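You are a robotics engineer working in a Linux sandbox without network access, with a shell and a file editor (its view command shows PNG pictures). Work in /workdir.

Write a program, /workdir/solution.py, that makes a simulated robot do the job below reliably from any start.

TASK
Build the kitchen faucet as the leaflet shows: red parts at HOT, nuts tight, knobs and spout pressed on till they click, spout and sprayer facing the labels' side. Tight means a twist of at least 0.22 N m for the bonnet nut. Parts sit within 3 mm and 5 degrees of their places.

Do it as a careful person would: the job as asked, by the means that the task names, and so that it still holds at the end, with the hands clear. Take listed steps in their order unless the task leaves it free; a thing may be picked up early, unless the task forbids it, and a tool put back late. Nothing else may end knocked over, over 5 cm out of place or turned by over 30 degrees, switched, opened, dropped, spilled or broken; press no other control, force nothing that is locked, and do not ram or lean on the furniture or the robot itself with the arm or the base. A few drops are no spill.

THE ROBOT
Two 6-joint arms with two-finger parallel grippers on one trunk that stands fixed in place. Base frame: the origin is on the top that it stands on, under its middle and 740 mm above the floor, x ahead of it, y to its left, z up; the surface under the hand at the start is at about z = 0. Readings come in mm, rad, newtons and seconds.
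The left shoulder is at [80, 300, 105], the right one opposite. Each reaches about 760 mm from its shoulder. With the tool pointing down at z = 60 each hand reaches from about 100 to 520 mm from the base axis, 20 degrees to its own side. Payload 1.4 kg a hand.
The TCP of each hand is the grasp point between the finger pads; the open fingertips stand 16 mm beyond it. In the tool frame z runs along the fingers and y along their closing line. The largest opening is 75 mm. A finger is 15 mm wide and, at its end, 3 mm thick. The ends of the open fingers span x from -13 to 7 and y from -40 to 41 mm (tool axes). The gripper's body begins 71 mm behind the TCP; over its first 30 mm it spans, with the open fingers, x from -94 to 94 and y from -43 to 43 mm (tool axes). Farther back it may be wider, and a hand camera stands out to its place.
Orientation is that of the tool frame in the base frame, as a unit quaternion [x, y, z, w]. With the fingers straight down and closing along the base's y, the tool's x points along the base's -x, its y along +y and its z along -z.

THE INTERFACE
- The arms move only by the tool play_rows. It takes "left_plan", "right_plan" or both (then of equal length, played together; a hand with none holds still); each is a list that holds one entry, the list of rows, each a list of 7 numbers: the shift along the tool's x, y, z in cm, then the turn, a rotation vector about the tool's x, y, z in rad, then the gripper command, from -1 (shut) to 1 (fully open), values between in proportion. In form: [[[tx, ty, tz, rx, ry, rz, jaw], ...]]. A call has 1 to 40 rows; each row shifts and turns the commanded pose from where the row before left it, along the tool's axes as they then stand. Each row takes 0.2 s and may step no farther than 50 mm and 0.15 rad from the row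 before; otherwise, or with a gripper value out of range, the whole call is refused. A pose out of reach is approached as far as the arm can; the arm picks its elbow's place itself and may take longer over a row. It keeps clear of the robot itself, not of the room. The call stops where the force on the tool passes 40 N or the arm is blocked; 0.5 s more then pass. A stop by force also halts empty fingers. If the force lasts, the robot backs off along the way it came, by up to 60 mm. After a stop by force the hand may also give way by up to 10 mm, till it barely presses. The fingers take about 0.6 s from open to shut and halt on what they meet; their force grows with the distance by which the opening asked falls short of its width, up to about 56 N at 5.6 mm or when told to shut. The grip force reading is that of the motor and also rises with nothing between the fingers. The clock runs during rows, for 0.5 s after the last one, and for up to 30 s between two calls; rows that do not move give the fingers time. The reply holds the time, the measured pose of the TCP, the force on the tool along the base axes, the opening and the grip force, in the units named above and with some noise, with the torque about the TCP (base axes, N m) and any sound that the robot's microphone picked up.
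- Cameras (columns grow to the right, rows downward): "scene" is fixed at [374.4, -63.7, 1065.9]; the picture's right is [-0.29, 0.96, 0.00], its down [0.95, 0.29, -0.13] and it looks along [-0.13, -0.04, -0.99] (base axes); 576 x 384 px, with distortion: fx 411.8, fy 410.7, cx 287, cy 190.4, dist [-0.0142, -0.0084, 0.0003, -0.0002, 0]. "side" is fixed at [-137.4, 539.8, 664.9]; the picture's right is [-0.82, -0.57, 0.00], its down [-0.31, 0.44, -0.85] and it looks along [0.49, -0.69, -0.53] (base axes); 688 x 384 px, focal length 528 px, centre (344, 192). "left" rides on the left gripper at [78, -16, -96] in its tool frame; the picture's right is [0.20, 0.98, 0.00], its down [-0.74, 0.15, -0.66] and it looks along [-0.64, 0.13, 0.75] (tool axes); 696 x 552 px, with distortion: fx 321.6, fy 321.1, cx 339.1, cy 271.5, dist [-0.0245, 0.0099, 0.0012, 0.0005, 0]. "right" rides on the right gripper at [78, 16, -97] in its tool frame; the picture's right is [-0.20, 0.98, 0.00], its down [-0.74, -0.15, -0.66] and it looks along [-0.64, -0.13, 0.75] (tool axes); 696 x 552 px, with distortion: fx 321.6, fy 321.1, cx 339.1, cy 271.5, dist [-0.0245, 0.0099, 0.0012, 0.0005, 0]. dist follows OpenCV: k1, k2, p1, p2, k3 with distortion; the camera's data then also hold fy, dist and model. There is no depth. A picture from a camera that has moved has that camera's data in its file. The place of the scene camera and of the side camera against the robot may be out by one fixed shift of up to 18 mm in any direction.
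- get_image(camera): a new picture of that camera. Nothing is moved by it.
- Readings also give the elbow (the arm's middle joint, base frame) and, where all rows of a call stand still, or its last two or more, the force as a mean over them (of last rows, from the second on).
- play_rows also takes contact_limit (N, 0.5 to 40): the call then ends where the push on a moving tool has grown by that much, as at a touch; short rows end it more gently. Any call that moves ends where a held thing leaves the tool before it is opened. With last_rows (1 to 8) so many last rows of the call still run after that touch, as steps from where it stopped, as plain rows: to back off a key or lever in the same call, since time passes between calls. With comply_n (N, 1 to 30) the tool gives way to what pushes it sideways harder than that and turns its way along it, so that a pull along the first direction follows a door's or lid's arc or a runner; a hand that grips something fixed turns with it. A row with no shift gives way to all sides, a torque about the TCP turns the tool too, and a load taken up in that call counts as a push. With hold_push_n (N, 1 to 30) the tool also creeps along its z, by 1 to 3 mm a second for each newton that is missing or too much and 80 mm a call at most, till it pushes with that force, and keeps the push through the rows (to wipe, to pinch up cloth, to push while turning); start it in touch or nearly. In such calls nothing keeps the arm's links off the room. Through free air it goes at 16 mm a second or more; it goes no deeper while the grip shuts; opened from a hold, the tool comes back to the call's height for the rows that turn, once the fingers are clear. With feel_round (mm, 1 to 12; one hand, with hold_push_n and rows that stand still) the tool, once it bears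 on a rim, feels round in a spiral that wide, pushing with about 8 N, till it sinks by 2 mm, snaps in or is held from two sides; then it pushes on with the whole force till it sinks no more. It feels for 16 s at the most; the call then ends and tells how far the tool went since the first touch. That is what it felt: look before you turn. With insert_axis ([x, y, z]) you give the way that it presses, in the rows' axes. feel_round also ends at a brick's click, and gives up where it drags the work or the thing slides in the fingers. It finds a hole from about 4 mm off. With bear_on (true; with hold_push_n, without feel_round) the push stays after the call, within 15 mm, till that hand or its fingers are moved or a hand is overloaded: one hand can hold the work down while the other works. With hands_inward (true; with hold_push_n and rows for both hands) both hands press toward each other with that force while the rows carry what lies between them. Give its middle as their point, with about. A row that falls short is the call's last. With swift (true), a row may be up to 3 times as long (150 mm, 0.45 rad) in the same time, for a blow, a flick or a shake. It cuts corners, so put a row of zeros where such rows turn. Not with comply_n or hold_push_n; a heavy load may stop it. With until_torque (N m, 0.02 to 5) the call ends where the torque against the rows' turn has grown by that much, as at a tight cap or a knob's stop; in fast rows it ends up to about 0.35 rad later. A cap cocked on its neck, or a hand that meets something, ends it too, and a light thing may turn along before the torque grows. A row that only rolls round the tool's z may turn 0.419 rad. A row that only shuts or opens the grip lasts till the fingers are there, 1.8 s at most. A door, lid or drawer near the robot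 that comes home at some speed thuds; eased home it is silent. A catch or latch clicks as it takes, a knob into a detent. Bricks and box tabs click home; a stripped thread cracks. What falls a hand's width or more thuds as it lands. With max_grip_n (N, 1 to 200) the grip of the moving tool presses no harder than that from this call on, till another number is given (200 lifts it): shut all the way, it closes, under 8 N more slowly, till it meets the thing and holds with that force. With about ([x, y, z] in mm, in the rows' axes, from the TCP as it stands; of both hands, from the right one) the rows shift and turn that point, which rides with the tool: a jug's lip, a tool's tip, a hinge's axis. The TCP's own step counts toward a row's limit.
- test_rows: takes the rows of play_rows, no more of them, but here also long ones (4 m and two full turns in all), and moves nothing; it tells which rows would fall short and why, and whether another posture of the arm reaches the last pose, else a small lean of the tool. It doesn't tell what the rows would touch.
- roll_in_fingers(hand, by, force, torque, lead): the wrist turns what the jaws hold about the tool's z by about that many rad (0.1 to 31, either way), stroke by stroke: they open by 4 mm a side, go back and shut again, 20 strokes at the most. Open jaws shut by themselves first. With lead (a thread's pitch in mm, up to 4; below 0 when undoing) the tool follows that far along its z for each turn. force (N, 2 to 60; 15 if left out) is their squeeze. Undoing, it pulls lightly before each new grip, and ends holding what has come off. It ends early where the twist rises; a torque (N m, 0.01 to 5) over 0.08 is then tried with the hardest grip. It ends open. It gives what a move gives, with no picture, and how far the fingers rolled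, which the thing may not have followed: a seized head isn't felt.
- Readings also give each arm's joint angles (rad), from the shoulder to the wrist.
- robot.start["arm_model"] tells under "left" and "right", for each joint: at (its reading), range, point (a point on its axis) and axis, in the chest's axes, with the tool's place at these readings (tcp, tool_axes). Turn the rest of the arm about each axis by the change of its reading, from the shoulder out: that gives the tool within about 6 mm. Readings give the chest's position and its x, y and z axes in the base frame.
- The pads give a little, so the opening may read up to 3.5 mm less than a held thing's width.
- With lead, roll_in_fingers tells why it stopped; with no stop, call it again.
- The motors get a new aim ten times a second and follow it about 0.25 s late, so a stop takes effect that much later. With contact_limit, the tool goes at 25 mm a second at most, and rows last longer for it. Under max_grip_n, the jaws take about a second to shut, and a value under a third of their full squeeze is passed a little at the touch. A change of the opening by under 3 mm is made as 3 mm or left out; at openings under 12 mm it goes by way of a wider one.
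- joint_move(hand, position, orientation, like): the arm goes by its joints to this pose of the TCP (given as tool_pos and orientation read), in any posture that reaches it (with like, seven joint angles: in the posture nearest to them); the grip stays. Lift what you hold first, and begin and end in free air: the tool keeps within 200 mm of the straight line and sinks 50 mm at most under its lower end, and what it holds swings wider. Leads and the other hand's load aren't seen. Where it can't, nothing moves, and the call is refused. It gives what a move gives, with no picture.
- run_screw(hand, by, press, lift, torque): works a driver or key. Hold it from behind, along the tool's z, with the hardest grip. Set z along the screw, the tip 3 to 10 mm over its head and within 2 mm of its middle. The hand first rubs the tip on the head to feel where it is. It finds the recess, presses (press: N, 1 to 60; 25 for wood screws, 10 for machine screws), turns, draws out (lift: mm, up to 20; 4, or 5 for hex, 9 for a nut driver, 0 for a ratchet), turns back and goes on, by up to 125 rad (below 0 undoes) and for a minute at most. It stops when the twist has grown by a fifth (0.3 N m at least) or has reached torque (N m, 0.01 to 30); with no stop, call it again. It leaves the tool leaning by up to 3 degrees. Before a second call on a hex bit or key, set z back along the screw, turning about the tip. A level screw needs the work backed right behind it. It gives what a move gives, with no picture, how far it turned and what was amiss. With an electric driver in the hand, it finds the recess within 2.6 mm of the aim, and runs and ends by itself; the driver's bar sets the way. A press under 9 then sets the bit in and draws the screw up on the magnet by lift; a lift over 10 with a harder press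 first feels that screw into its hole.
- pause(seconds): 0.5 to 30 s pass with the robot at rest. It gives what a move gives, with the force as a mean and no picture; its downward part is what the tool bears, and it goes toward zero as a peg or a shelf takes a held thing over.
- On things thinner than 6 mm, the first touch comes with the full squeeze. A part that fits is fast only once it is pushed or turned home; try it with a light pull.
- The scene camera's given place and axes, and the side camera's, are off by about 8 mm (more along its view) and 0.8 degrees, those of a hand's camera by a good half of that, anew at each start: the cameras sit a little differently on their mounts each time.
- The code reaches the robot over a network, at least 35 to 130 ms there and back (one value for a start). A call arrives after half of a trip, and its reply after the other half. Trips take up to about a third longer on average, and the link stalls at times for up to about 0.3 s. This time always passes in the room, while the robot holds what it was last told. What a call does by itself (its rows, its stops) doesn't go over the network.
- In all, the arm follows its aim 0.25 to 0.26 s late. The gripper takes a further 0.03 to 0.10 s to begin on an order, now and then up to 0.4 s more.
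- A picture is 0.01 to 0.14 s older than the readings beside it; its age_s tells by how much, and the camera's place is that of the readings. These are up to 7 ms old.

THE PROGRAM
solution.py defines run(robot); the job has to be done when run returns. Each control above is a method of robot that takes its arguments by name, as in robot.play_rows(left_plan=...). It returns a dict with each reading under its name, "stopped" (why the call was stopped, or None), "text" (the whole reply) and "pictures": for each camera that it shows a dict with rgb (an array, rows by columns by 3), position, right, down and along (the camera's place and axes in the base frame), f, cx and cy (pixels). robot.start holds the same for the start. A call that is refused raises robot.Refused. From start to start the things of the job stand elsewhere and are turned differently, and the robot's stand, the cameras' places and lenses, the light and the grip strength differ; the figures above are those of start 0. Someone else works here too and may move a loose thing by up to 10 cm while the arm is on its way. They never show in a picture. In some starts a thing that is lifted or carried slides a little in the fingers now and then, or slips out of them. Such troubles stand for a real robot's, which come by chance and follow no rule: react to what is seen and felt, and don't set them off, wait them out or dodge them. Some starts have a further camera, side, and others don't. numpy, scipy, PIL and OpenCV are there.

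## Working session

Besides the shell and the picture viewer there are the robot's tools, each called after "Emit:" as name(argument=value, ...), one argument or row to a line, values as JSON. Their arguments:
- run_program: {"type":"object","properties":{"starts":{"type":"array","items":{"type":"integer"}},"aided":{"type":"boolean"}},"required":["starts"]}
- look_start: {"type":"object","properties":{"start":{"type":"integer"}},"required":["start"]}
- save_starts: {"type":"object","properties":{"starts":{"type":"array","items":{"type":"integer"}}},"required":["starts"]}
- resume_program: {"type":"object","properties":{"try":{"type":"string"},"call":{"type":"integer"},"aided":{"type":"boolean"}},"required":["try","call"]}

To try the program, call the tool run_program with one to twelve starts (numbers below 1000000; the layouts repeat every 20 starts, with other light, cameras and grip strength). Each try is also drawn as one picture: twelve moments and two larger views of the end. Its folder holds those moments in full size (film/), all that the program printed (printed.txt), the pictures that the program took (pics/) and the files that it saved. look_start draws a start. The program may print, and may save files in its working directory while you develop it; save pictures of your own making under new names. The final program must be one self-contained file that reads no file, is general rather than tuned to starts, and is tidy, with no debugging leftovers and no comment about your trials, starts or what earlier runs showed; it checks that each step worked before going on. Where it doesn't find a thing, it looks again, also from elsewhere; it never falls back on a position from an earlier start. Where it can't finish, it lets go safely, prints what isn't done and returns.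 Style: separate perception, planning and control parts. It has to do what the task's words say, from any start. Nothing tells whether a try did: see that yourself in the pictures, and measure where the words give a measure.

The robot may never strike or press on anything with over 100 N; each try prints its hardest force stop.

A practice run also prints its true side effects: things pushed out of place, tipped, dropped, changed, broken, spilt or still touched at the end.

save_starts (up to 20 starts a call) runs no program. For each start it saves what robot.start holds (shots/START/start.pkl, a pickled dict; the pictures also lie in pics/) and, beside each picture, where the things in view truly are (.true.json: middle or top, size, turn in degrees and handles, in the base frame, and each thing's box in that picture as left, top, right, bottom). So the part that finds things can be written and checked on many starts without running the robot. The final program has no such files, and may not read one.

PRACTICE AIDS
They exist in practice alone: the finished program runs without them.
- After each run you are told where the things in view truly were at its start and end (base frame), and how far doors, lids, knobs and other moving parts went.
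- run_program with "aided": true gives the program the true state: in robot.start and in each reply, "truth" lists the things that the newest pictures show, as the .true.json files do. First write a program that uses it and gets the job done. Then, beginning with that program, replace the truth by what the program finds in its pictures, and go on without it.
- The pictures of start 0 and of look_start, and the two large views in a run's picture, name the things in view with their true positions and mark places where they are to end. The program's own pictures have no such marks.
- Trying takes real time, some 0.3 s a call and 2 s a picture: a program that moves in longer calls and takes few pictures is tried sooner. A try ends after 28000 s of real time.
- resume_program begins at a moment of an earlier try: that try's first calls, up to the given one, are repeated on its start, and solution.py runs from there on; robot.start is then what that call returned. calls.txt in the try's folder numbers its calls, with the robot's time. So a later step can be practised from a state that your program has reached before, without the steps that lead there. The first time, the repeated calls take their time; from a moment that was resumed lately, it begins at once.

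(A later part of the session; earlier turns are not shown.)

```bash
cd /workdir && cat src/70_job.py
```

```text
# ======================================================================================
# Control: looking, taking and setting down
# ======================================================================================

class Placing:
    """A held part and the pose on a parent that it is to reach."""

    def __init__(self, world, part, parent, goal):
        self.world, self.part, self.parent, self.goal = world, part, parent, goal

    def offset(self, unknowns=None):
        """Where the part is, seen from its goal."""
        return (inverse(self.world.frame(self.parent, unknowns) @ self.goal) @ self.world.frame(self.part, unknowns))[:3, 3]

    def tool(self, height, aside=np.zeros(3), turned=np.eye(4)):
        """The tool's pose that has the part so high over its goal."""
        return pose(aside + height * UP) @ self.world.frame(self.parent) @ self.goal @ turned @ inverse(self.world.seat(self.part))

    def search(self):
        """Places to try, beside the goal: a camera is least sure along its line of sight."""
        ahead = unit((self.world.frame(self.part) - self.world.camera(self.world.postures[self.part.parent]))[:3, 3] * [1, 1, 0])
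        pattern = np.array([(0, 0), (0, 0), (1, 0), (-1, 0), (0, 1), (0, -1), (2, 0), (-2, 0)])
        return 1.8 * pattern @ [ahead, np.cross(UP, ahead)]

    def entered(self):
        """Whether the part, where it came to rest, is in its seat or on the rim; either says more about where it is."""
        height, entry = self.offset()[2], self.part.entry
        inside = height < max(entry - 6, entry / 2)
        if inside:
            self.world.belief.learn(lambda x: self.offset(x)[:2], np.zeros(2), 0.5)
        elif height < entry + 6:
            self.world.belief.learn(lambda x: self.offset(x)[2:], np.array([entry]), 0.5)
        return inside

    def rocking(self, size, rise=0.0):
        """Poses of the tool that rock the part about its axis and a little across it, rising by so much."""
        angles, reach = np.linspace(0, 2 * np.pi, 10 + 8 * size), np.linalg.norm(self.part.points[:, :2], axis=1).max()
        turns = size * np.c_[0.01 * np.sin(2 * angles), 0.01 * np.sin(3 * angles), 1.5 / reach * np.sin(angles)]
        heights = self.offset()[2] + np.linspace(0, rise, len(turns))
        return [self.tool(height, turned=spin(*vector)) for height, vector in zip(heights, turns)]


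class Handler:
    """Moves parts with whichever arm suits, one arm at a time."""
    HOLD_DOUBT = np.array([1.2, 0.5, 1.2, 1.2 * DEG, 2 * DEG, 1.5 * DEG])

    def __init__(self, robot, kit):
        self.world, self.kit = World(robot.start), kit
        self.arms = {hand: Arm(robot, self.world, hand) for hand in HANDS}
        self.finder, self.planner = Finder(self.world, kit), Planner(self.world)
        self.surveys, self.stale, self.seated, self.holder_failed = 0, True, set(), False

    def travel(self, arm, goal, opening=None):
        opening = arm.opening if opening is None else opening
        postures, rooms = zip(*Space(self.world, arm.hand).route(goal, max(arm.gap(), opening)))
        if min(rooms) < -6:
            raise Mishap("there is no free way")
        arm.opening = opening
        arm.follow(postures, [np.clip(15 + room, 15, 45) for room in rooms])

    def park(self, hand):
        if np.abs(self.world.joints(hand) - parked(hand)).max() > 0.1:
            self.travel(self.arms[hand], parked(hand), None if self.world.held_by(hand) else FULL_GAP)

    def use(self, hand):
        self.park(OTHER[hand])
        return self.arms[hand]

    def survey(self, part):
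        """Looks over the whole table with both hands' cameras, and closely at a part if that is in doubt."""
        views, first = [], self.surveys == 0
        for hand in sorted(HANDS, key=lambda hand: np.abs(self.world.joints(hand) - parked(hand)).max() < 0.1):
            arm, postures, pictures = self.arms[hand], survey_postures(hand, self.surveys), []
            if first:
                arm.follow(raised(hand, self.world.joints(hand), (80, 160, 230)))
            else:
                self.travel(arm, postures[0], FULL_GAP)
            for posture in postures:
                arm.follow([posture])
                pictures.append(arm.picture())
            if first:
                self.world.measure_mount(hand, pictures)
            views += [self.world.view(hand, picture) for picture in pictures]
        self.finder.take_stock(views)
        self.surveys, self.stale = self.surveys + 1, False
        if part in self.finder.doubted:
            self.inspect(part, views)

    def inspect(self, part, views):
        """Looks at a part that may have fallen from one side after another, until two searches agree."""
        world, finder, eyes = self.world, self.finder, []
        for _ in range(5):
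            frame = world.frame(part) if part in world.things else pose(finder.last[part][:3, 3] * [1, 1, 0])
            choice = self.planner.viewing(carry(frame, part.shape.middle), 70 + part.shape.radius, eyes)
            if not np.isfinite(choice.cost):
                break
            arm = self.use(choice.hand)
            self.travel(arm, arm.readings_for(choice.goal), FULL_GAP)
            finder.lose(part)
            views.append(self.watch(arm))
            eyes.append(views[-1].camera[:3, 3])
            found = finder.find(part, views)
            finder.map_clutter(views)
            if found and len(eyes) > 1 and part.lies_alike(frame, world.frame(part)):
                finder.doubted.remove(part)
                return
        raise Mishap(f"how the {part.name} lies is not clear")

    def watch(self, arm, focus=None):
        """Takes a picture and measures what is held, what is near the hand, and the thing of interest."""
        world, view, held = self.world, arm.look(), self.world.held_by(arm.hand)
        if held:
            self.check_hold(arm, view, held)
        for thing in sorted(world.things, key=lambda thing: (thing is not self.kit.body, thing.parent is None)):
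            near = thing.shape.distance(carry(inverse(world.frame(thing)), arm.pose()[None, :3, 3]), 200)[0] < 170
            if near and thing not in (held, focus) and world.sight(view, thing) > 0.2:
                loose = thing.parent is None and thing is not self.kit.body
                if loose:
                    world.belief.loosen(thing, doubt(1, 0, 0, 1))
                fit = world.measure(view, thing)
                self.stale |= loose and fit.share > 0.6 and fit.support < 0.35
        if focus:
            spreads = (doubt(0.3, 0.5, 0.3, 2), doubt(2, 4, 2, 10)) if focus.parent else (doubt(2, 0, 0, 2), doubt(12, 0.5, 0.5, 15))
            if not self.refit(view, focus, spreads) and focus not in self.seated and world.sight(view, focus) > 0.15:
                self.finder.doubted.add(focus)
                raise Mishap(f"the {focus.name} is not where it was")
        return view

    def refit(self, view, thing, spreads):
        """Measures a thing that may have moved; tells whether it was found."""
        found = self.world.follow(view, thing, spreads)
        keyed = thing in self.kit.keyed and (thing.parent in HANDS or thing.parent is None and upright(self.world.frame(thing)))
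        if found and keyed and self.world.better_yaw(view, thing):
            self.world.follow(view, thing, [spreads[0] + doubt(0, 0, 0, 3)])
        return found

    def check_hold(self, arm, view, part):
        """Measures how a part sits in the fingers: it may have slid, or swung about their closing line."""
        if abs(arm.gap() - part.width) > 6:
            raise Mishap(f"the {part.name} has left the fingers")
        wide = self.HOLD_DOUBT * [4, 1, 4, 1, 3, 2]
        if not self.refit(view, part, (self.HOLD_DOUBT / 2, wide, wide * [2, 1, 2, 2, 1.5, 1.5])):
            hold = self.world.seat(part)
            frames = [spin(y=angle) @ hold for angle in np.arange(-48, 49, 12) * DEG]
            if not locate(self.world, part, [Guesses(frames, wide)], [view], Finder.LEAST, arm.hand):
                self.world.put(part, hold, self.HOLD_DOUBT, arm.hand)

    def over(self, arm, part, tool):
        """Postures that lead straight up from a pose of the tool until the fingers are clear of a part."""
        top = carry(self.world.frame(part), part.points)[:, 2].max()
        height = max(top + 18 - carry(tool, FINGER_TIP)[2], 30)
        return raised(arm.hand, arm.readings_for(tool), np.linspace(0, height, int(height / 30) + 2)[1:])

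    def reach(self, part, plan, place=None):
        """Brings the open jaws round a part as a plan chooses; the plan is made anew after each look from above."""
        def target():
            return (place() if place else self.world.frame(part)) @ choice.grip.tool @ shift(y=choice.grip.aside)

        def turn_from(tool):
            return np.linalg.norm(difference(target(), tool)[3:])

        choice = plan()
        for number in range(4):
            if not np.isfinite(choice.cost):
                break
            arm = self.use(choice.hand)
            self.travel(arm, self.over(arm, part, target())[-1], part.opening)
            self.watch(arm, part)
            before, choice = target(), plan()
            if not np.isfinite(choice.cost) or choice.hand != arm.hand or (number < 2 and turn_from(before) > 35 * DEG):
                continue
            way = self.over(arm, part, target())
            self.travel(arm, way[-1])
            for joints in way[-2::-1]:
                arm.line(self.world.tool(Posture(arm.hand, joints)))
            hover, before = self.world.tool(Posture(arm.hand, way[0])) @ inverse(target()), target()
            arm.settle(hover @ target(), 1.5)
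            self.watch(arm, part)
            if turn_from(before) > 15 * DEG:
                choice = plan()
                continue
            arm.settle(hover @ target(), 1.2)
            self.planner.shunned.append((arm.hand, part, target()))
            if arm.feel_to(target()) > 5:
                raise Mishap(f"the fingers met something at the {part.name}")
            return arm, choice
        raise Mishap(f"no hand gets at the {part.name}")

    def close_on(self, arm, part, force=200.0):
        arm.set_opening(0, force)
        if abs(arm.gap() - part.width) > 4:
            raise Mishap(f"the jaws missed the {part.name}")

    def take(self, part, plan):
        """Grips a part; from then on it rides with the hand."""
        arm, choice = self.reach(part, plan)
        self.close_on(arm, part)
        hold = inverse(arm.pose()) @ self.world.frame(part)
        self.world.put(part, shift(y=-(hold @ choice.grip.tool)[1, 3]) @ hold, self.HOLD_DOUBT, arm.hand)
        return arm, choice

    def lift(self, arm, part, parent):
        """Lifts a part that stood on a parent; from under an edge it is first drawn out. Tells whether it came."""
        way, hold = np.zeros(3) if parent else Space(self.world, arm.hand).way_out(part), self.world.seat(part)
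        stood = pose(way) @ self.world.frame(part)
        height = part.rise if upright(stood) and stood[2, 3] < 5 else max(part.rise, part.clear)
        if way.any() and not arm.drag(way):
            return False
        arm.borne = part.weight
        arm.line(shift(z=height) @ stood @ inverse(hold), 6.0)
        self.watch(arm)
        slid = np.linalg.norm(carry(self.world.seat(part) @ inverse(hold), FINGER_TIP) - FINGER_TIP) > 6
        if slid:
            arm.feel_to(stood @ inverse(self.world.seat(part)))
        return not slid

    def draw_out(self, arm, part):
        """Rocks a part up out of its hole; the light holder comes along while it cants. Tells whether it came alone."""
        world, holder = self.world, self.kit.holder
        placing = Placing(world, part, None, pose(world.frame(part)[:3, 3]) @ spin(z=heading(world.frame(part))))
        stood, arm.borne = holder in world.things and world.frame(holder), part.weight
        for size in (2, 3, 4):
            for rise in (8, 14):
                arm.trace(placing.rocking(size, rise))
            arm.line(placing.tool(part.clear + 4), 6.0)
            view = self.watch(arm)
            if stood is False or not self.refit(view, holder, (doubt(3, 0.3, 0.3, 3), doubt(6, 18, 3, 6))):
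                return True
            risen = carry(world.frame(holder), holder.points)[:, 2].min() > 6 or tilt(world.frame(holder)) > 6 * DEG
            if not risen:
                return True
            arm.feel_to(placing.tool(0))
            world.put(holder, stood, doubt(4, 0.1, 0.1, 4))
        return False

    def pick_up(self, part, goals):
        """Takes a part in a grip that suits some goals, and lifts it clear of where it stood."""
        parent = part.parent
        arm, _ = self.take(part, lambda: self.planner.carrying(part, goals))
        in_hole = not part.stands and tilt(self.world.frame(part)) < 40 * DEG
        if not (self.draw_out(arm, part) if in_hole else self.lift(arm, part, parent)):
            self.let_go(arm, part, self.world.frame(part))
            raise Mishap(f"the {part.name} is stuck, or slid in the fingers")
        return arm

    def set_down(self, arm, part, goals):
        """Lowers the held part into the handiest of some goals; gives its pose there."""
        hold = self.world.seat(part)
        costs = self.planner.placing_costs(arm.hand, part, inverse(hold)[None], goals)[0]
        if not np.isfinite(costs).any():
            raise Mishap(f"the {part.name} can't be set down as it is held")
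        goal, lean = np.unravel_index(costs.argmin(), costs.shape)
        placing = Placing(self.world, part, goals.parent, goals.frames[goal] @ inverse(hold) @ LEANS[lean] @ hold)
        self.travel(arm, raised(arm.hand, arm.readings_for(placing.tool(part.clear)), (0, 16))[-1])
        self.watch(arm)
        arm.line(placing.tool(part.clear if goals.parent else 10))
        if not (self.insert(arm, placing) if goals.parent else arm.feel_to(placing.tool(-2), 3.5) < 9):
            arm.line(placing.tool(part.clear))
            raise Mishap(f"the {part.name} does not go into its place")
        return self.world.frame(goals.parent) @ goals.frames[goal]

    def insert(self, arm, placing):
        """Lines a part up by sight and lowers it; where it lands on the rim it is lifted and tried again nearby."""
        hover = placing.part.entry + 6
        for number, aside in enumerate(placing.search()):
            arm.line(placing.tool(hover, aside))
            for tolerance in (0.7,) if number else (1.5, 0.7):
                arm.settle(placing.tool(hover, aside), tolerance)
                self.watch(arm)
            arm.settle(placing.tool(hover, aside), 0.7)
            if np.linalg.norm(difference(arm.pose(), placing.tool(hover, aside)) * [1, 1, 0.3, 100, 100, 100]) > 8:
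                break
            for size in range(4):
                if size:
                    arm.trace(placing.rocking(size), -5 * UP, until_torque=0.25)
                arm.feel_to(placing.tool(-2, aside * (size == 0)), 3.5)
                self.watch(arm)
                if not placing.entered():
                    break
                if placing.offset()[2] < 2.4:
                    return True
        return False

    def let_go(self, arm, part, frame, parent=None):
        """Leaves the held part where it should now be on a parent, and looks at it as the fingers draw clear."""
        arm.borne = 0.0
        arm.bear_down(0.0)
        self.world.put(part, frame, doubt(1, 1.5, 1, 3) if parent else doubt(2, 0.3, 0.3, 3), parent)
        arm.set_opening(part.parting)
        centres, radii = gripper_balls(arm.hand, round(part.parting))
        rising = inverse(self.world.frame(part)) @ np.array([shift(z=height) for height in range(10, 90, 8)]) @ arm.pose()
        if not part.stands and (part.shape.distance(carry(rising, centres), 40) - radii).min() < 0:
            arm.line(arm.pose() @ shift(z=-35), 10.0)
        way = self.over(arm, part, arm.pose())
        for number, joints in enumerate(way):
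            arm.line(self.world.tool(Posture(arm.hand, joints)), 10.0)
            if number == 0:
                self.watch(arm, part)

    def put_away(self, arm, part):
        """Gives the held part a safe place: a free hole of the holder if it needs one, or a free spot of the table."""
        holder, holes = self.kit.holder, [] if part.stands or self.holder_failed else self.finder.holes()
        frames = np.array([inverse(self.world.frame(holder)) @ hole @ spin(z=yaw) for hole in holes for yaw in YAWS])
        self.holder_failed = True
        frame = self.set_down(arm, part, Goals(holder, frames) if holes else self.planner.resting_places(part))
        self.holder_failed = False
        self.let_go(arm, part, frame)

    def back_off(self, arm):
        """After a mishap: opens an empty hand a little, and lifts it straight out of wherever it is."""
        arm.borne = 0.0
        arm.bear_down(0.0)
        if arm.opening == 0:
            arm.set_opening(min(arm.gap() + 12, FULL_GAP))
        for joints in raised(arm.hand, self.world.joints(arm.hand), (20, 45)) if arm.pose()[2, 3] < 280 else ():
            arm.line(self.world.tool(Posture(arm.hand, joints)), 10.0)


def swung(axis, tool, angle, pace):
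    """Poses that turn a tool about the z of a frame, by at most pace rad each."""
    angles = np.linspace(0, angle, int(np.ceil(abs(angle) / pace)) + 1)[1:]
    return [axis @ spin(z=yaw) @ inverse(axis) @ tool for yaw in angles]


# ======================================================================================
# The job
# ======================================================================================

class Builder(Handler):
    """Goes through the leaflet's steps, checking each, and trying it again where it failed."""
    SNUG, TIGHT, TRIES = 0.15, 0.35, 8

    def __init__(self, robot):
        super().__init__(robot, Kit())
        self.depths = {}

    def offset(self, part):
        """How far a part is off its seat: across and up in mm, leaning and turned in rad."""
        error = inverse(self.world.frame(self.kit.body) @ part.seat) @ self.world.frame(part)
        yaw = wrap(heading(error), part.symmetry) if part.symmetry else 0.0
        return np.linalg.norm(error[:2, 3]), error[2, 3] + self.depths.get(part, 0.0), tilt(error), yaw

    def home(self, part):
        """The pose on the body that a part has if it sits right, turned as it is now."""
        yaw = heading(inverse(self.world.frame(self.kit.body)) @ self.world.frame(part))
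        return part.seat @ shift(z=-self.depths.get(part, 0.0)) @ spin(z=yaw)

    def leave(self, arm, part):
        """Lets go of a part on its seat and checks that it sits right; from then on it serves as a landmark."""
        self.let_go(arm, part, self.home(part), self.kit.body)
        across, up, lean, _ = self.offset(part)
        if across > 3 or abs(up) > 3.5 or lean > 5 * DEG:
            raise Mishap(f"the {part.name} does not sit right")
        self.world.put(part, self.home(part), doubt(0.4, 1, 0.5, 1.5), self.kit.body)
        self.seated.add(part)

    def seat(self, part):
        """Brings a part onto its seat; by way of the table if no hand can do that at once."""
        if part in self.depths:
            return
        goals = Goals(self.kit.body, part.seat @ part.turns)
        if not part.stands:
            goals = Goals(self.kit.body, part.seat @ np.array([spin(z=yaw) for yaw in YAWS]), (YAWS > 0) + 0.3 * np.abs(wrap(YAWS)))
        self.relay(part, goals)
        arm = self.pick_up(part, goals)
        arm.snapped = False
        self.set_down(arm, part, goals)
        if arm.snapped:
            self.depths[part] = self.kit.SNAP_TRAVEL
        self.leave(arm, part)

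    def relay(self, part, goals):
        """Moves a part, or turns it over, on the table where that eases its way to the goals."""
        for _ in range(3):
            direct, fallen = self.planner.carrying(part, goals).cost, not upright(self.world.frame(part))
            if direct < 5:
                return
            stopovers = self.planner.stopovers(part, goals)
            if not len(stopovers.frames) or self.planner.carrying(part, stopovers).cost + 1 >= direct:
                return
            arm = self.pick_up(part, stopovers)
            self.let_go(arm, part, self.set_down(arm, part, stopovers))
            if not fallen:
                return
            self.finder.doubted.add(part)
            self.survey(part)

    def face(self, part):
        """Swivels a seated part until it faces the labels' side."""
        for _ in range(6):
            if abs(self.offset(part)[3]) < 2.5 * DEG:
                return
            arm, choice = self.take(part, lambda: self.planner.turning(part, self.world.frame(part), -self.offset(part)[3]))
            arm.trace(swung(self.world.frame(part), arm.pose(), choice.goal, 0.08))
            self.leave(arm, part)
        raise Mishap(f"the {part.name} does not face the labels' side")

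    def tighten(self, nut):
        """Screws a nut down, stroke by stroke: quickly in a light grip until it is snug, then slowly in a hard one."""
        def axis():
            return self.world.frame(self.kit.body) @ nut.seat @ shift(z=1.5 - self.kit.NUT_TRAVEL)

        def go_back():
            arm.bear_down(0.0)
            arm.set_opening(nut.opening)
            turned = wrap(heading(inverse(axis()) @ arm.pose() @ inverse(start) @ axis()) - choice.goal / 2) + choice.goal / 2
            arm.trace(swung(axis(), start, turned, 0.13)[-2::-1] + [start])
            return abs(turned)

        self.world.belief.loosen(nut, doubt(0, 2, 0, 0))
        arm, choice = self.reach(nut, lambda: self.planner.turning(nut, axis(), -210 * DEG), axis)
        start, total, tight = axis() @ choice.grip.tool, 0.0, False
        while total < 12 * np.pi and not tight:
            self.close_on(arm, nut, 25.0)
            snug = not arm.trace(swung(axis(), start, choice.goal, 0.11), -1.5 * UP, until_torque=self.SNUG)
            total += max(go_back(), 0.5)
            if snug:
                self.close_on(arm, nut)
                tight = not arm.trace(swung(axis(), start, max(choice.goal, -0.9), 0.025), -1.5 * UP, until_torque=self.TIGHT)
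                total += go_back()
        self.depths[nut] = self.kit.NUT_TRAVEL
        self.leave(arm, nut)
        if not tight:
            raise Mishap("a bonnet nut does not get tight")

    def press(self, part):
        """Presses a seated part down, harder and harder, until it clicks."""
        if part in self.depths:
            return
        arm, _ = self.take(part, lambda: self.planner.pressing(part))
        arm.snapped, start = False, arm.pose()
        for lift in (0, 6):
            if lift and not arm.snapped:
                arm.line(shift(z=lift) @ start, 3.0, 8 * UP)
                arm.line(start, 3.0)
            for push in np.linspace(0, PRESS, 6)[1:]:
                if not arm.snapped:
                    arm.bear_down(push)
            arm.bear_down(0.0)
        if arm.snapped:
            self.depths[part] = self.kit.SNAP_TRAVEL
        self.leave(arm, part)
        if part not in self.depths:
            raise Mishap(f"the {part.name} does not click")

    def steps(self):
        kit = self.kit
        return ([(self.seat, part) for part in (kit.plate, *kit.cartridges)]
                + [(step, nut) for nut in kit.nuts for step in (self.seat, self.tighten)]
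                + [(step, part) for part in kit.knobs for step in (self.seat, self.press)]
                + [(self.seat, kit.ring), (self.seat, kit.spout), (self.face, kit.spout), (self.press, kit.spout),
                   (self.face, kit.spout), (self.seat, kit.sprayer), (self.face, kit.sprayer)])

    def recover(self):
        """Frees the hands after a mishap, without dropping what they hold."""
        for arm in self.arms.values():
            part = self.world.held_by(arm.hand)
            if part and part in self.seated:
                self.let_go(arm, part, self.home(part), self.kit.body)
            elif part and abs(arm.gap() - part.width) < 6:
                self.put_away(arm, part)
            else:
                if part:
                    self.finder.lose(part)
                    self.finder.doubted.add(part)
                self.stale |= arm.pose()[2, 3] < 280
                self.back_off(arm)

    def attempt(self, step, part):
        """Does one step; after a mishap it frees the hands, looks round anew if need be, and tries again."""
        for number in range(self.TRIES):
            try:
                if number:
                    self.recover()
                if self.stale or part not in self.world.things or part in self.finder.doubted:
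                    self.survey(part)
                for thing in (self.kit.body, part):
                    if thing not in self.world.things:
                        self.stale = True
                        raise Mishap(f"the {thing.name} is not to be seen")
                step(part)
                self.planner.shunned.clear()
                return True
            except Mishap as mishap:
                print(f"{step.__name__} {part.name}: {mishap}")
        return False

    def clear_away(self):
        """Frees the hands and parks them."""
        for _ in range(self.TRIES):
            try:
                if any(self.world.held_by(hand) for hand in HANDS):
                    self.recover()
                for hand in HANDS:
                    self.park(hand)
                return
            except Mishap as mishap:
                print(f"parking: {mishap}")

    def build(self):
        steps = self.steps()
        while steps and self.attempt(*steps[0]):
            steps.pop(0)
        self.clear_away()
        print("Not done: " + ", ".join(f"{step.__name__} {part.name}" for step, part in steps) if steps else "The faucet is built.")


def run(robot):
    Builder(robot).build()
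```

```bash
cd /workdir && cat src/00_head.py src/20_kit.py src/45_parts.py
```

```text
"""Builds the kitchen faucet with a two-armed robot.

Sections: geometry, the models of the kit and the robot, perception, planning, control, the job.
Lengths are in mm and angles in rad; a pose is a 4 x 4 matrix.
"""
import functools
from collections import namedtuple

import cv2
import numpy as np
from scipy import ndimage
from scipy.linalg import block_diag
from scipy.sparse.csgraph import dijkstra
from scipy.spatial import cKDTree
from scipy.spatial.transform import Rotation



# ======================================================================================
# The kit. The body's frame lies on the table under the middle socket; +y is HOT, the labels face -x.
# ======================================================================================

STONE_TOP, PLATE_TOP, SOCKET_TOP, GUIDE_TOP = 43.7, 68.2, 78.0, 58.0
VALVE_Y = {"red": 101.6, "blue": -101.6}
GUIDE_Y = -172.1


def socket(y):
    return Lathe([(0, STONE_TOP), (13.3, STONE_TOP), (13.3, 77.2), (12.5, SOCKET_TOP), (11, SOCKET_TOP), (10.2, 77.2),
                  (10.2, 52), (0, 52)], "brass", shift(y=y))


def cartridge(colour):
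    return Shape(Lathe([(0, 0), (9.8, 0), (9.8, 25.5), (0, 25.5)], colour),
                 Slab((-1.9, 1.9), (-12.7, 12.7), (21, 25.3), colour),
                 Lathe([(0, 25.4), (5.9, 25.4), (5.9, 51.8), (4.8, 53.3), (0, 53.3)], "brass"))


def knob(colour):
    return Shape(Lathe([(6, 0), (19.9, 0), (23.6, 5.9), (23.8, 27.2), (22.5, 32.9), (18.9, 33.2), (0, 33.2), (0, 24),
                        (6, 24)], "white"),
                 Lathe([(0, 33), (18.9, 33), (18.8, 33.9), (0, 35.5)], colour))


def arc_point(angle):
    """A point in the middle of the spout's arc, counted from the top of its riser."""
    return np.array([60 * (np.cos(angle) - 1), 0.0, 118 + 60 * np.sin(angle)])


def gooseneck():
    return Tube([(0, 0, 51), *map(arc_point, np.linspace(0, np.pi, 19)), (-120, 0, 114)], 9.4, "chrome")


BODY = Shape(Slab((-42, 42), (-205, 140), (24.4, STONE_TOP), "stone"),
             socket(0), *map(socket, VALVE_Y.values()),
             Lathe([(11, STONE_TOP), (20.9, STONE_TOP), (17, GUIDE_TOP), (13.4, GUIDE_TOP), (11, 54)], "chrome",
                   shift(y=GUIDE_Y)),
             *[Slab((-42.1, -41), (y - 20, y + 20), (26.7, 40.9), colour) for colour, y in VALVE_Y.items()],
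             rough=[Slab((-6.5, 6.5), (-90, 90), (STONE_TOP, 56), "brass"),
                    *[Slab((-40, 40), (y - 15, y + 15), (0, 24.4), None) for y in (-135, 115)],
                    *[Slab((-62, 62), (y - 12, y + 12), (0, 5), None) for y in (-135, 115)]])
PLATE = Shape(Slab((-26.8, 26.8), (-129, 129), (0, 24.4), "chrome", 14, [(0, y, 14.3) for y in (-101.6, 0, 101.6)]))
NUT = Shape(Lathe([(13.5, 0), (17.2, 0), (17.2, 11), (16.9, 11.5), (6.6, 11.5), (6.6, 9), (13.5, 9)], "brass"))
RING = Shape(Lathe([(14.1, 0), (21.6, 0), (22, 8.3), (17.9, 14.6), (14.1, 14.6)], "chrome"))
SPOUT = Shape(Lathe([(0, 0), (9.8, 0), (9.8, 24.5), (0, 24.5)], "brass"),
              Lathe([(0, 24.5), (13.2, 24.5), (13.2, 43.7), (9.7, 50.5), (0, 50.5)], "chrome"), gooseneck(),
              Lathe([(0, 103), (11, 103), (11, 118), (0, 118)], "chrome", shift(x=-120)))
SPRAYER_HEAD = shift(z=104.2) @ spin(y=79 * DEG)
SPRAYER = Shape(Lathe([(0, 0), (10.1, 0), (10.1, 28.4), (15, 28.4), (15, 33.9), (13.2, 39.8), (14.5, 101), (0, 101)],
                      "black"),
                Lathe([(0, -27.4), (16.7, -27.4), (12.5, 12.5), (0, 12.5)], "black", SPRAYER_HEAD),
                Slab((15, 18.2), (-4.9, 4.9), (61.3, 104.7), "chrome"))
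HOLDER_HOLE, HOLDER_FLOOR = 55.0, 6.5
HOLDER = Shape(Slab((-35, 35), (-85, 85), (0, 29.5), "wood", 0, [(0, y, 11.2) for y in (-HOLDER_HOLE, HOLDER_HOLE)]))


UPRIGHT, ON_SIDE, UPSIDE_DOWN = (0, 0), (0, 90), (0, 180)
ANY_WAY_UP, FLAT = (ON_SIDE, UPSIDE_DOWN), ((90, 0), (-90, 0))


@functools.cache
def resting(shape, rest):
    """The pose of a shape on the table at the origin. A rest is a turn from upright, in degrees about x and y."""
    frame = spin(*np.multiply(rest, DEG))
    place = np.r_[carry(frame, shape.middle)[:2], carry(frame, shape.skin(2.0))[:, 2].min()]
    return frame if rest == UPRIGHT else pose(-place) @ frame


# ======================================================================================
# Planning: what the leaflet asks of each part, and how it can be held
# ======================================================================================

YAWS = np.arange(0, 360, 15) * DEG
PITCHES = np.array([-15, 0, 10, 20, 30, 38, 46]) * DEG
BOTH_WAYS = np.array([0.0, np.pi])
PRESS = 32.0
LEANS = np.array([spin(y=angle * DEG) for angle in (0, -9, 9)])

Grip = namedtuple("Grip", "tool aside cost fitting", defaults=(0.0,))


class Grips:
    """Ways to hold a part, each with a cost for either hand, and a further one for fitting the part while held so."""

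    def __init__(self, grips):
        self.each, self.tools = grips, np.reshape([grip.tool for grip in grips], (-1, 4, 4))
        self.approaches = np.reshape([grip.tool @ shift(y=grip.aside) for grip in grips], (-1, 4, 4))
        self.costs, self.fitting = (dict(zip(HANDS, np.reshape([np.broadcast_to(grip[k], 2) for grip in grips], (-1, 2)).T))
                                    for k in (2, 3))


def lean_cost(pitch):
    """A load or a push straight down bends the wrist least when the tool leans by 10 degrees."""
    return 0.35 * ((pitch - 10 * DEG) / (25 * DEG)) ** 2


def level_grips(place, depth, yaws=YAWS, aside=0.0, cost=0.0, pitches=PITCHES):
    """Grips that close level, and reach by a depth past a place on a part. The open jaws come down a little aside."""
    found = []
    for pitch in pitches:
        rise = max(0.0, depth * (np.cos(pitch) - 1) + FINGER_TIP[0] * abs(np.sin(pitch)))
        found += [Grip(pose(place + rise * UP, aim(yaw, pitch)) @ shift(z=depth - FINGER_TIP[2]), aside, cost + lean_cost(pitch))
                  for yaw in yaws]
    return found


def plate_grips():
    return [grip for y in np.arange(-75, 76, 25) for aside, height in ((0, 14), (-7.5, 19), (7.5, 19))
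            for grip in level_grips(np.array([0, y, height]), 9, BOTH_WAYS + np.pi / 2, aside, (y / 60) ** 2 + abs(aside) / 8)]


def cartridge_grips():
    """The hand's camera tells a cartridge's yaw best when the lugs stick out to both sides."""
    return [grip for yaw in YAWS for grip in level_grips(42 * UP, 9, [yaw], cost=np.sin(yaw) ** 2)]


def leaning_grips(place, axis, depth, cost):
    """Grips across a round bar that lies in the x-z plane, with the tool leaning out of that plane."""
    found = []
    for pitch, yaw in lattice([np.arange(10, 55, 10) * DEG, [yaw for yaw in YAWS[::2] if abs(np.sin(yaw)) > 0.1]]):
        z = aim(yaw, pitch)[:, 2]
        across = np.cross(z, axis)
        for y in (unit(across), -unit(across)) if np.linalg.norm(across) > 0.4 else ():
            tool = pose(place, np.c_[np.cross(y, z), y, z]) @ shift(z=depth - FINGER_TIP[2])
            found.append(Grip(tool, 0.0, cost + lean_cost(pitch)))
    return found


def grips_all_round(bar, depths, steepest, step):
    """Grips across the z axis of a frame on a part, from all sides, and up to so many degrees from along that axis."""
    pitches = np.arange(-steepest, steepest + 1, step) * DEG
    return [Grip(bar @ grip.tool, 0.0, 0.5 + 0.2 * (max(depths) - depth))
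            for depth in depths for grip in level_grips(np.zeros(3), depth, pitches=pitches)]


def clean_grips(shape, width, grips, up=UP):
    """Those of the grips that touch the shape with the pads alone, and that the open jaws can come down to."""
    tools, fine = np.reshape([grip.tool for grip in grips], (-1, 4, 4)), True
    for hand in HANDS:
        for gap, height, least in ((2, 0, -0.3), (22, 0, 5), (22, 15, 5), (22, 30, 5)):
            centres, radii = gripper_balls(hand, width + gap)
            fine = fine & ((shape.distance(carry(pose(height * up) @ tools, centres), 40) - radii).min(1) > least)
    return [grip for grip, keep in zip(grips, fine) if keep]


def unseen(shape, width, tool):
    """For each hand, the share of a held shape's lower end that its camera can't see."""
    shares = []
    for hand in HANDS:
        camera, (centres, radii) = tool @ CAMERA_MOUNT[hand], gripper_balls(hand, width)
        eye = camera[:3, 3]
        points = lattice([(0, 0), (0,), (0, 15, 30, 45)]) + np.repeat([[-14], [14]], 4, 0) * unit(np.cross(UP, eye))
        local, rays = carry(inverse(camera), points), carry(inverse(tool), np.linspace(points, eye, 60)[:45])
        behind = (np.linalg.norm(rays[:, :, None] - centres, axis=3) < radii + 2).any((0, 2))
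        outside = np.any(np.abs(local[:, :2]) > local[:, 2:] * [1.0, 0.8], 1)
        shares.append(np.mean(behind | outside | shape.hides(points, eye, 0.5)))
    return np.array(shares)


def spout_grips():
    found = []
    for angle in np.arange(15, 100, 15) * DEG:
        place, axis = arc_point(angle), np.array([-np.sin(angle), 0, np.cos(angle)])
        found += level_grips(place, 14, BOTH_WAYS, cost=0.4 * angle) + leaning_grips(place, axis, 14, 0.4 * angle + 0.3)
    return [grip._replace(cost=grip.cost + 2 * unseen(SPOUT, 18, grip.tool)) for grip in clean_grips(SPOUT, 18, found)]


def sprayer_grips():
    on_head = leaning_grips(carry(SPRAYER_HEAD, -15 * UP), SPRAYER_HEAD[:3, 2], 9, 1.5)
    return level_grips(95 * UP, 12, BOTH_WAYS) + clean_grips(SPRAYER, 32, on_head)


Falls = namedtuple("Falls", "rests bars depths steepest step")


def round_falls(height, depths, top):
    """A round part may land any way up; it is held at a height, or as far from its top."""
    return Falls(ANY_WAY_UP, [shift(z=height), shift(z=top - height) @ spin(x=np.pi)], depths, 90, 6)


CARTRIDGE_FALLS = Falls([ON_SIDE], [shift(z=43)], (3, 6), 132, 6)
SPRAYER_FALLS = Falls(FLAT, [shift(z=46)], (6, 10), 132, 6)
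SPOUT_FALLS = Falls(FLAT, [shift(z=70), shift(z=95), *[pose(arc_point(a)) @ spin(y=-a) for a in np.arange(0, 2.2, 0.5)]],
                    (6, 12), 130, 10)


class Part(Thing):
    """A loose thing with a seat on the body. The fit is close from entry mm above the seat; a skirt reaches lower."""
    SIZE_DOUBT = 0.01

    def __init__(self, name, shape, symmetry, seat, entry, width, newtons, grips, falls, stands=True, skirt=0.0):
        super().__init__(name, shape, symmetry)
        self.seat, self.entry, self.width, self.weight, self.stands = seat, entry, width, newtons, stands
        self.grips, self.falls, self.clear = Grips(grips), falls, entry + skirt + 8
        self.rests, self.most_tilt = (falls.rests, np.pi) if falls else ((), 50 * DEG)
        self.leans = LEANS if falls and stands else LEANS[:1]
        self.opening, self.parting = min(width + 22, FULL_GAP), width + 10
        self.rise = 20.0 if stands else self.clear
        self.turns = np.array([spin(z=yaw) for yaw in (np.arange(0, 2 * np.pi - 1e-6, symmetry) if symmetry else YAWS)])

    def grips_at(self, frame):
        """The usual grips while the part is upright; else those on its bars that come from above."""
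        if upright(frame) or not self.falls:
            return self.grips
        up, grips = frame[2, :3], [grip for bar in self.falls.bars for grip in grips_all_round(bar, *self.falls[2:])]
        grips = [grip for grip in grips if up @ grip.tool[:3, 2] < -np.cos(55 * DEG) and abs(up @ grip.tool[:3, 1]) < 0.5]
        return Grips([grip._replace(fitting=self.fitting(grip.tool)) for grip in clean_grips(self.shape, round(self.width), grips, up)])

    def fitting(self, tool):
        """How hard the part is to fit in a grip: the tool should be steep, and its camera see the part's lower end."""
        lean = np.arccos(np.clip(-tool[2, 2], -1, 1))
        if lean > 80 * DEG:
            return np.inf
        return lean_cost(lean) + (2 * (tool[2, 0] > 0.35) if self.stands else 3 * unseen(self.shape, round(self.width), tool))


class Kit:
    """All the things of the job, with the parts in the leaflet's order."""
    NUT_TRAVEL, SNAP_TRAVEL = 5.7, 2.0

    def __init__(self):
        self.body, self.holder = Thing("body", BODY), Thing("holder", HOLDER, np.pi)
        self.plate = Part("deck plate", PLATE, np.pi, shift(z=44.7), 11.0, 53.5, 1.3, plate_grips(), None, skirt=22.3)
        self.cartridges = [Part(f"{colour} cartridge", cartridge(colour), np.pi, shift(y=y, z=52.7), 25.3, 11.5, 0.3,
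                                cartridge_grips(), CARTRIDGE_FALLS) for colour, y in VALVE_Y.items()]
        self.nuts = [Part("bonnet nut", NUT, 0, shift(y=y, z=76.5), 20.5, 33.6, 0.6, level_grips(7 * UP, 4),
                          round_falls(7, [4], 11.5), skirt=9.0) for y in VALVE_Y.values()]
        self.knobs = [Part(f"{colour} knob", knob(colour), 0, shift(y=y, z=90.0), 16.0, 45.6, 0.5, level_grips(18 * UP, 10),
                           round_falls(18, [10], 35.5)) for colour, y in VALVE_Y.items()]
        self.ring = Part("spout ring", RING, 0, shift(z=70.0), 8.0, 42.2, 0.3, level_grips(7.5 * UP, 4.5),
                         round_falls(7.5, [4.5], 14.6))
        self.spout = Part("spout", SPOUT, 2 * np.pi, shift(z=55.5), 22.5, 18.2, 1.5, spout_grips(), SPOUT_FALLS, stands=False)
        self.sprayer = Part("side sprayer", SPRAYER, 2 * np.pi, shift(y=GUIDE_Y, z=29.6), 28.4, 29.0, 1.0,
                            sprayer_grips(), SPRAYER_FALLS, stands=False)
        self.keyed = [*self.cartridges, self.sprayer]
        self.parts = [self.plate, *self.cartridges, *self.nuts, *self.knobs, self.ring, self.spout, self.sprayer]
```

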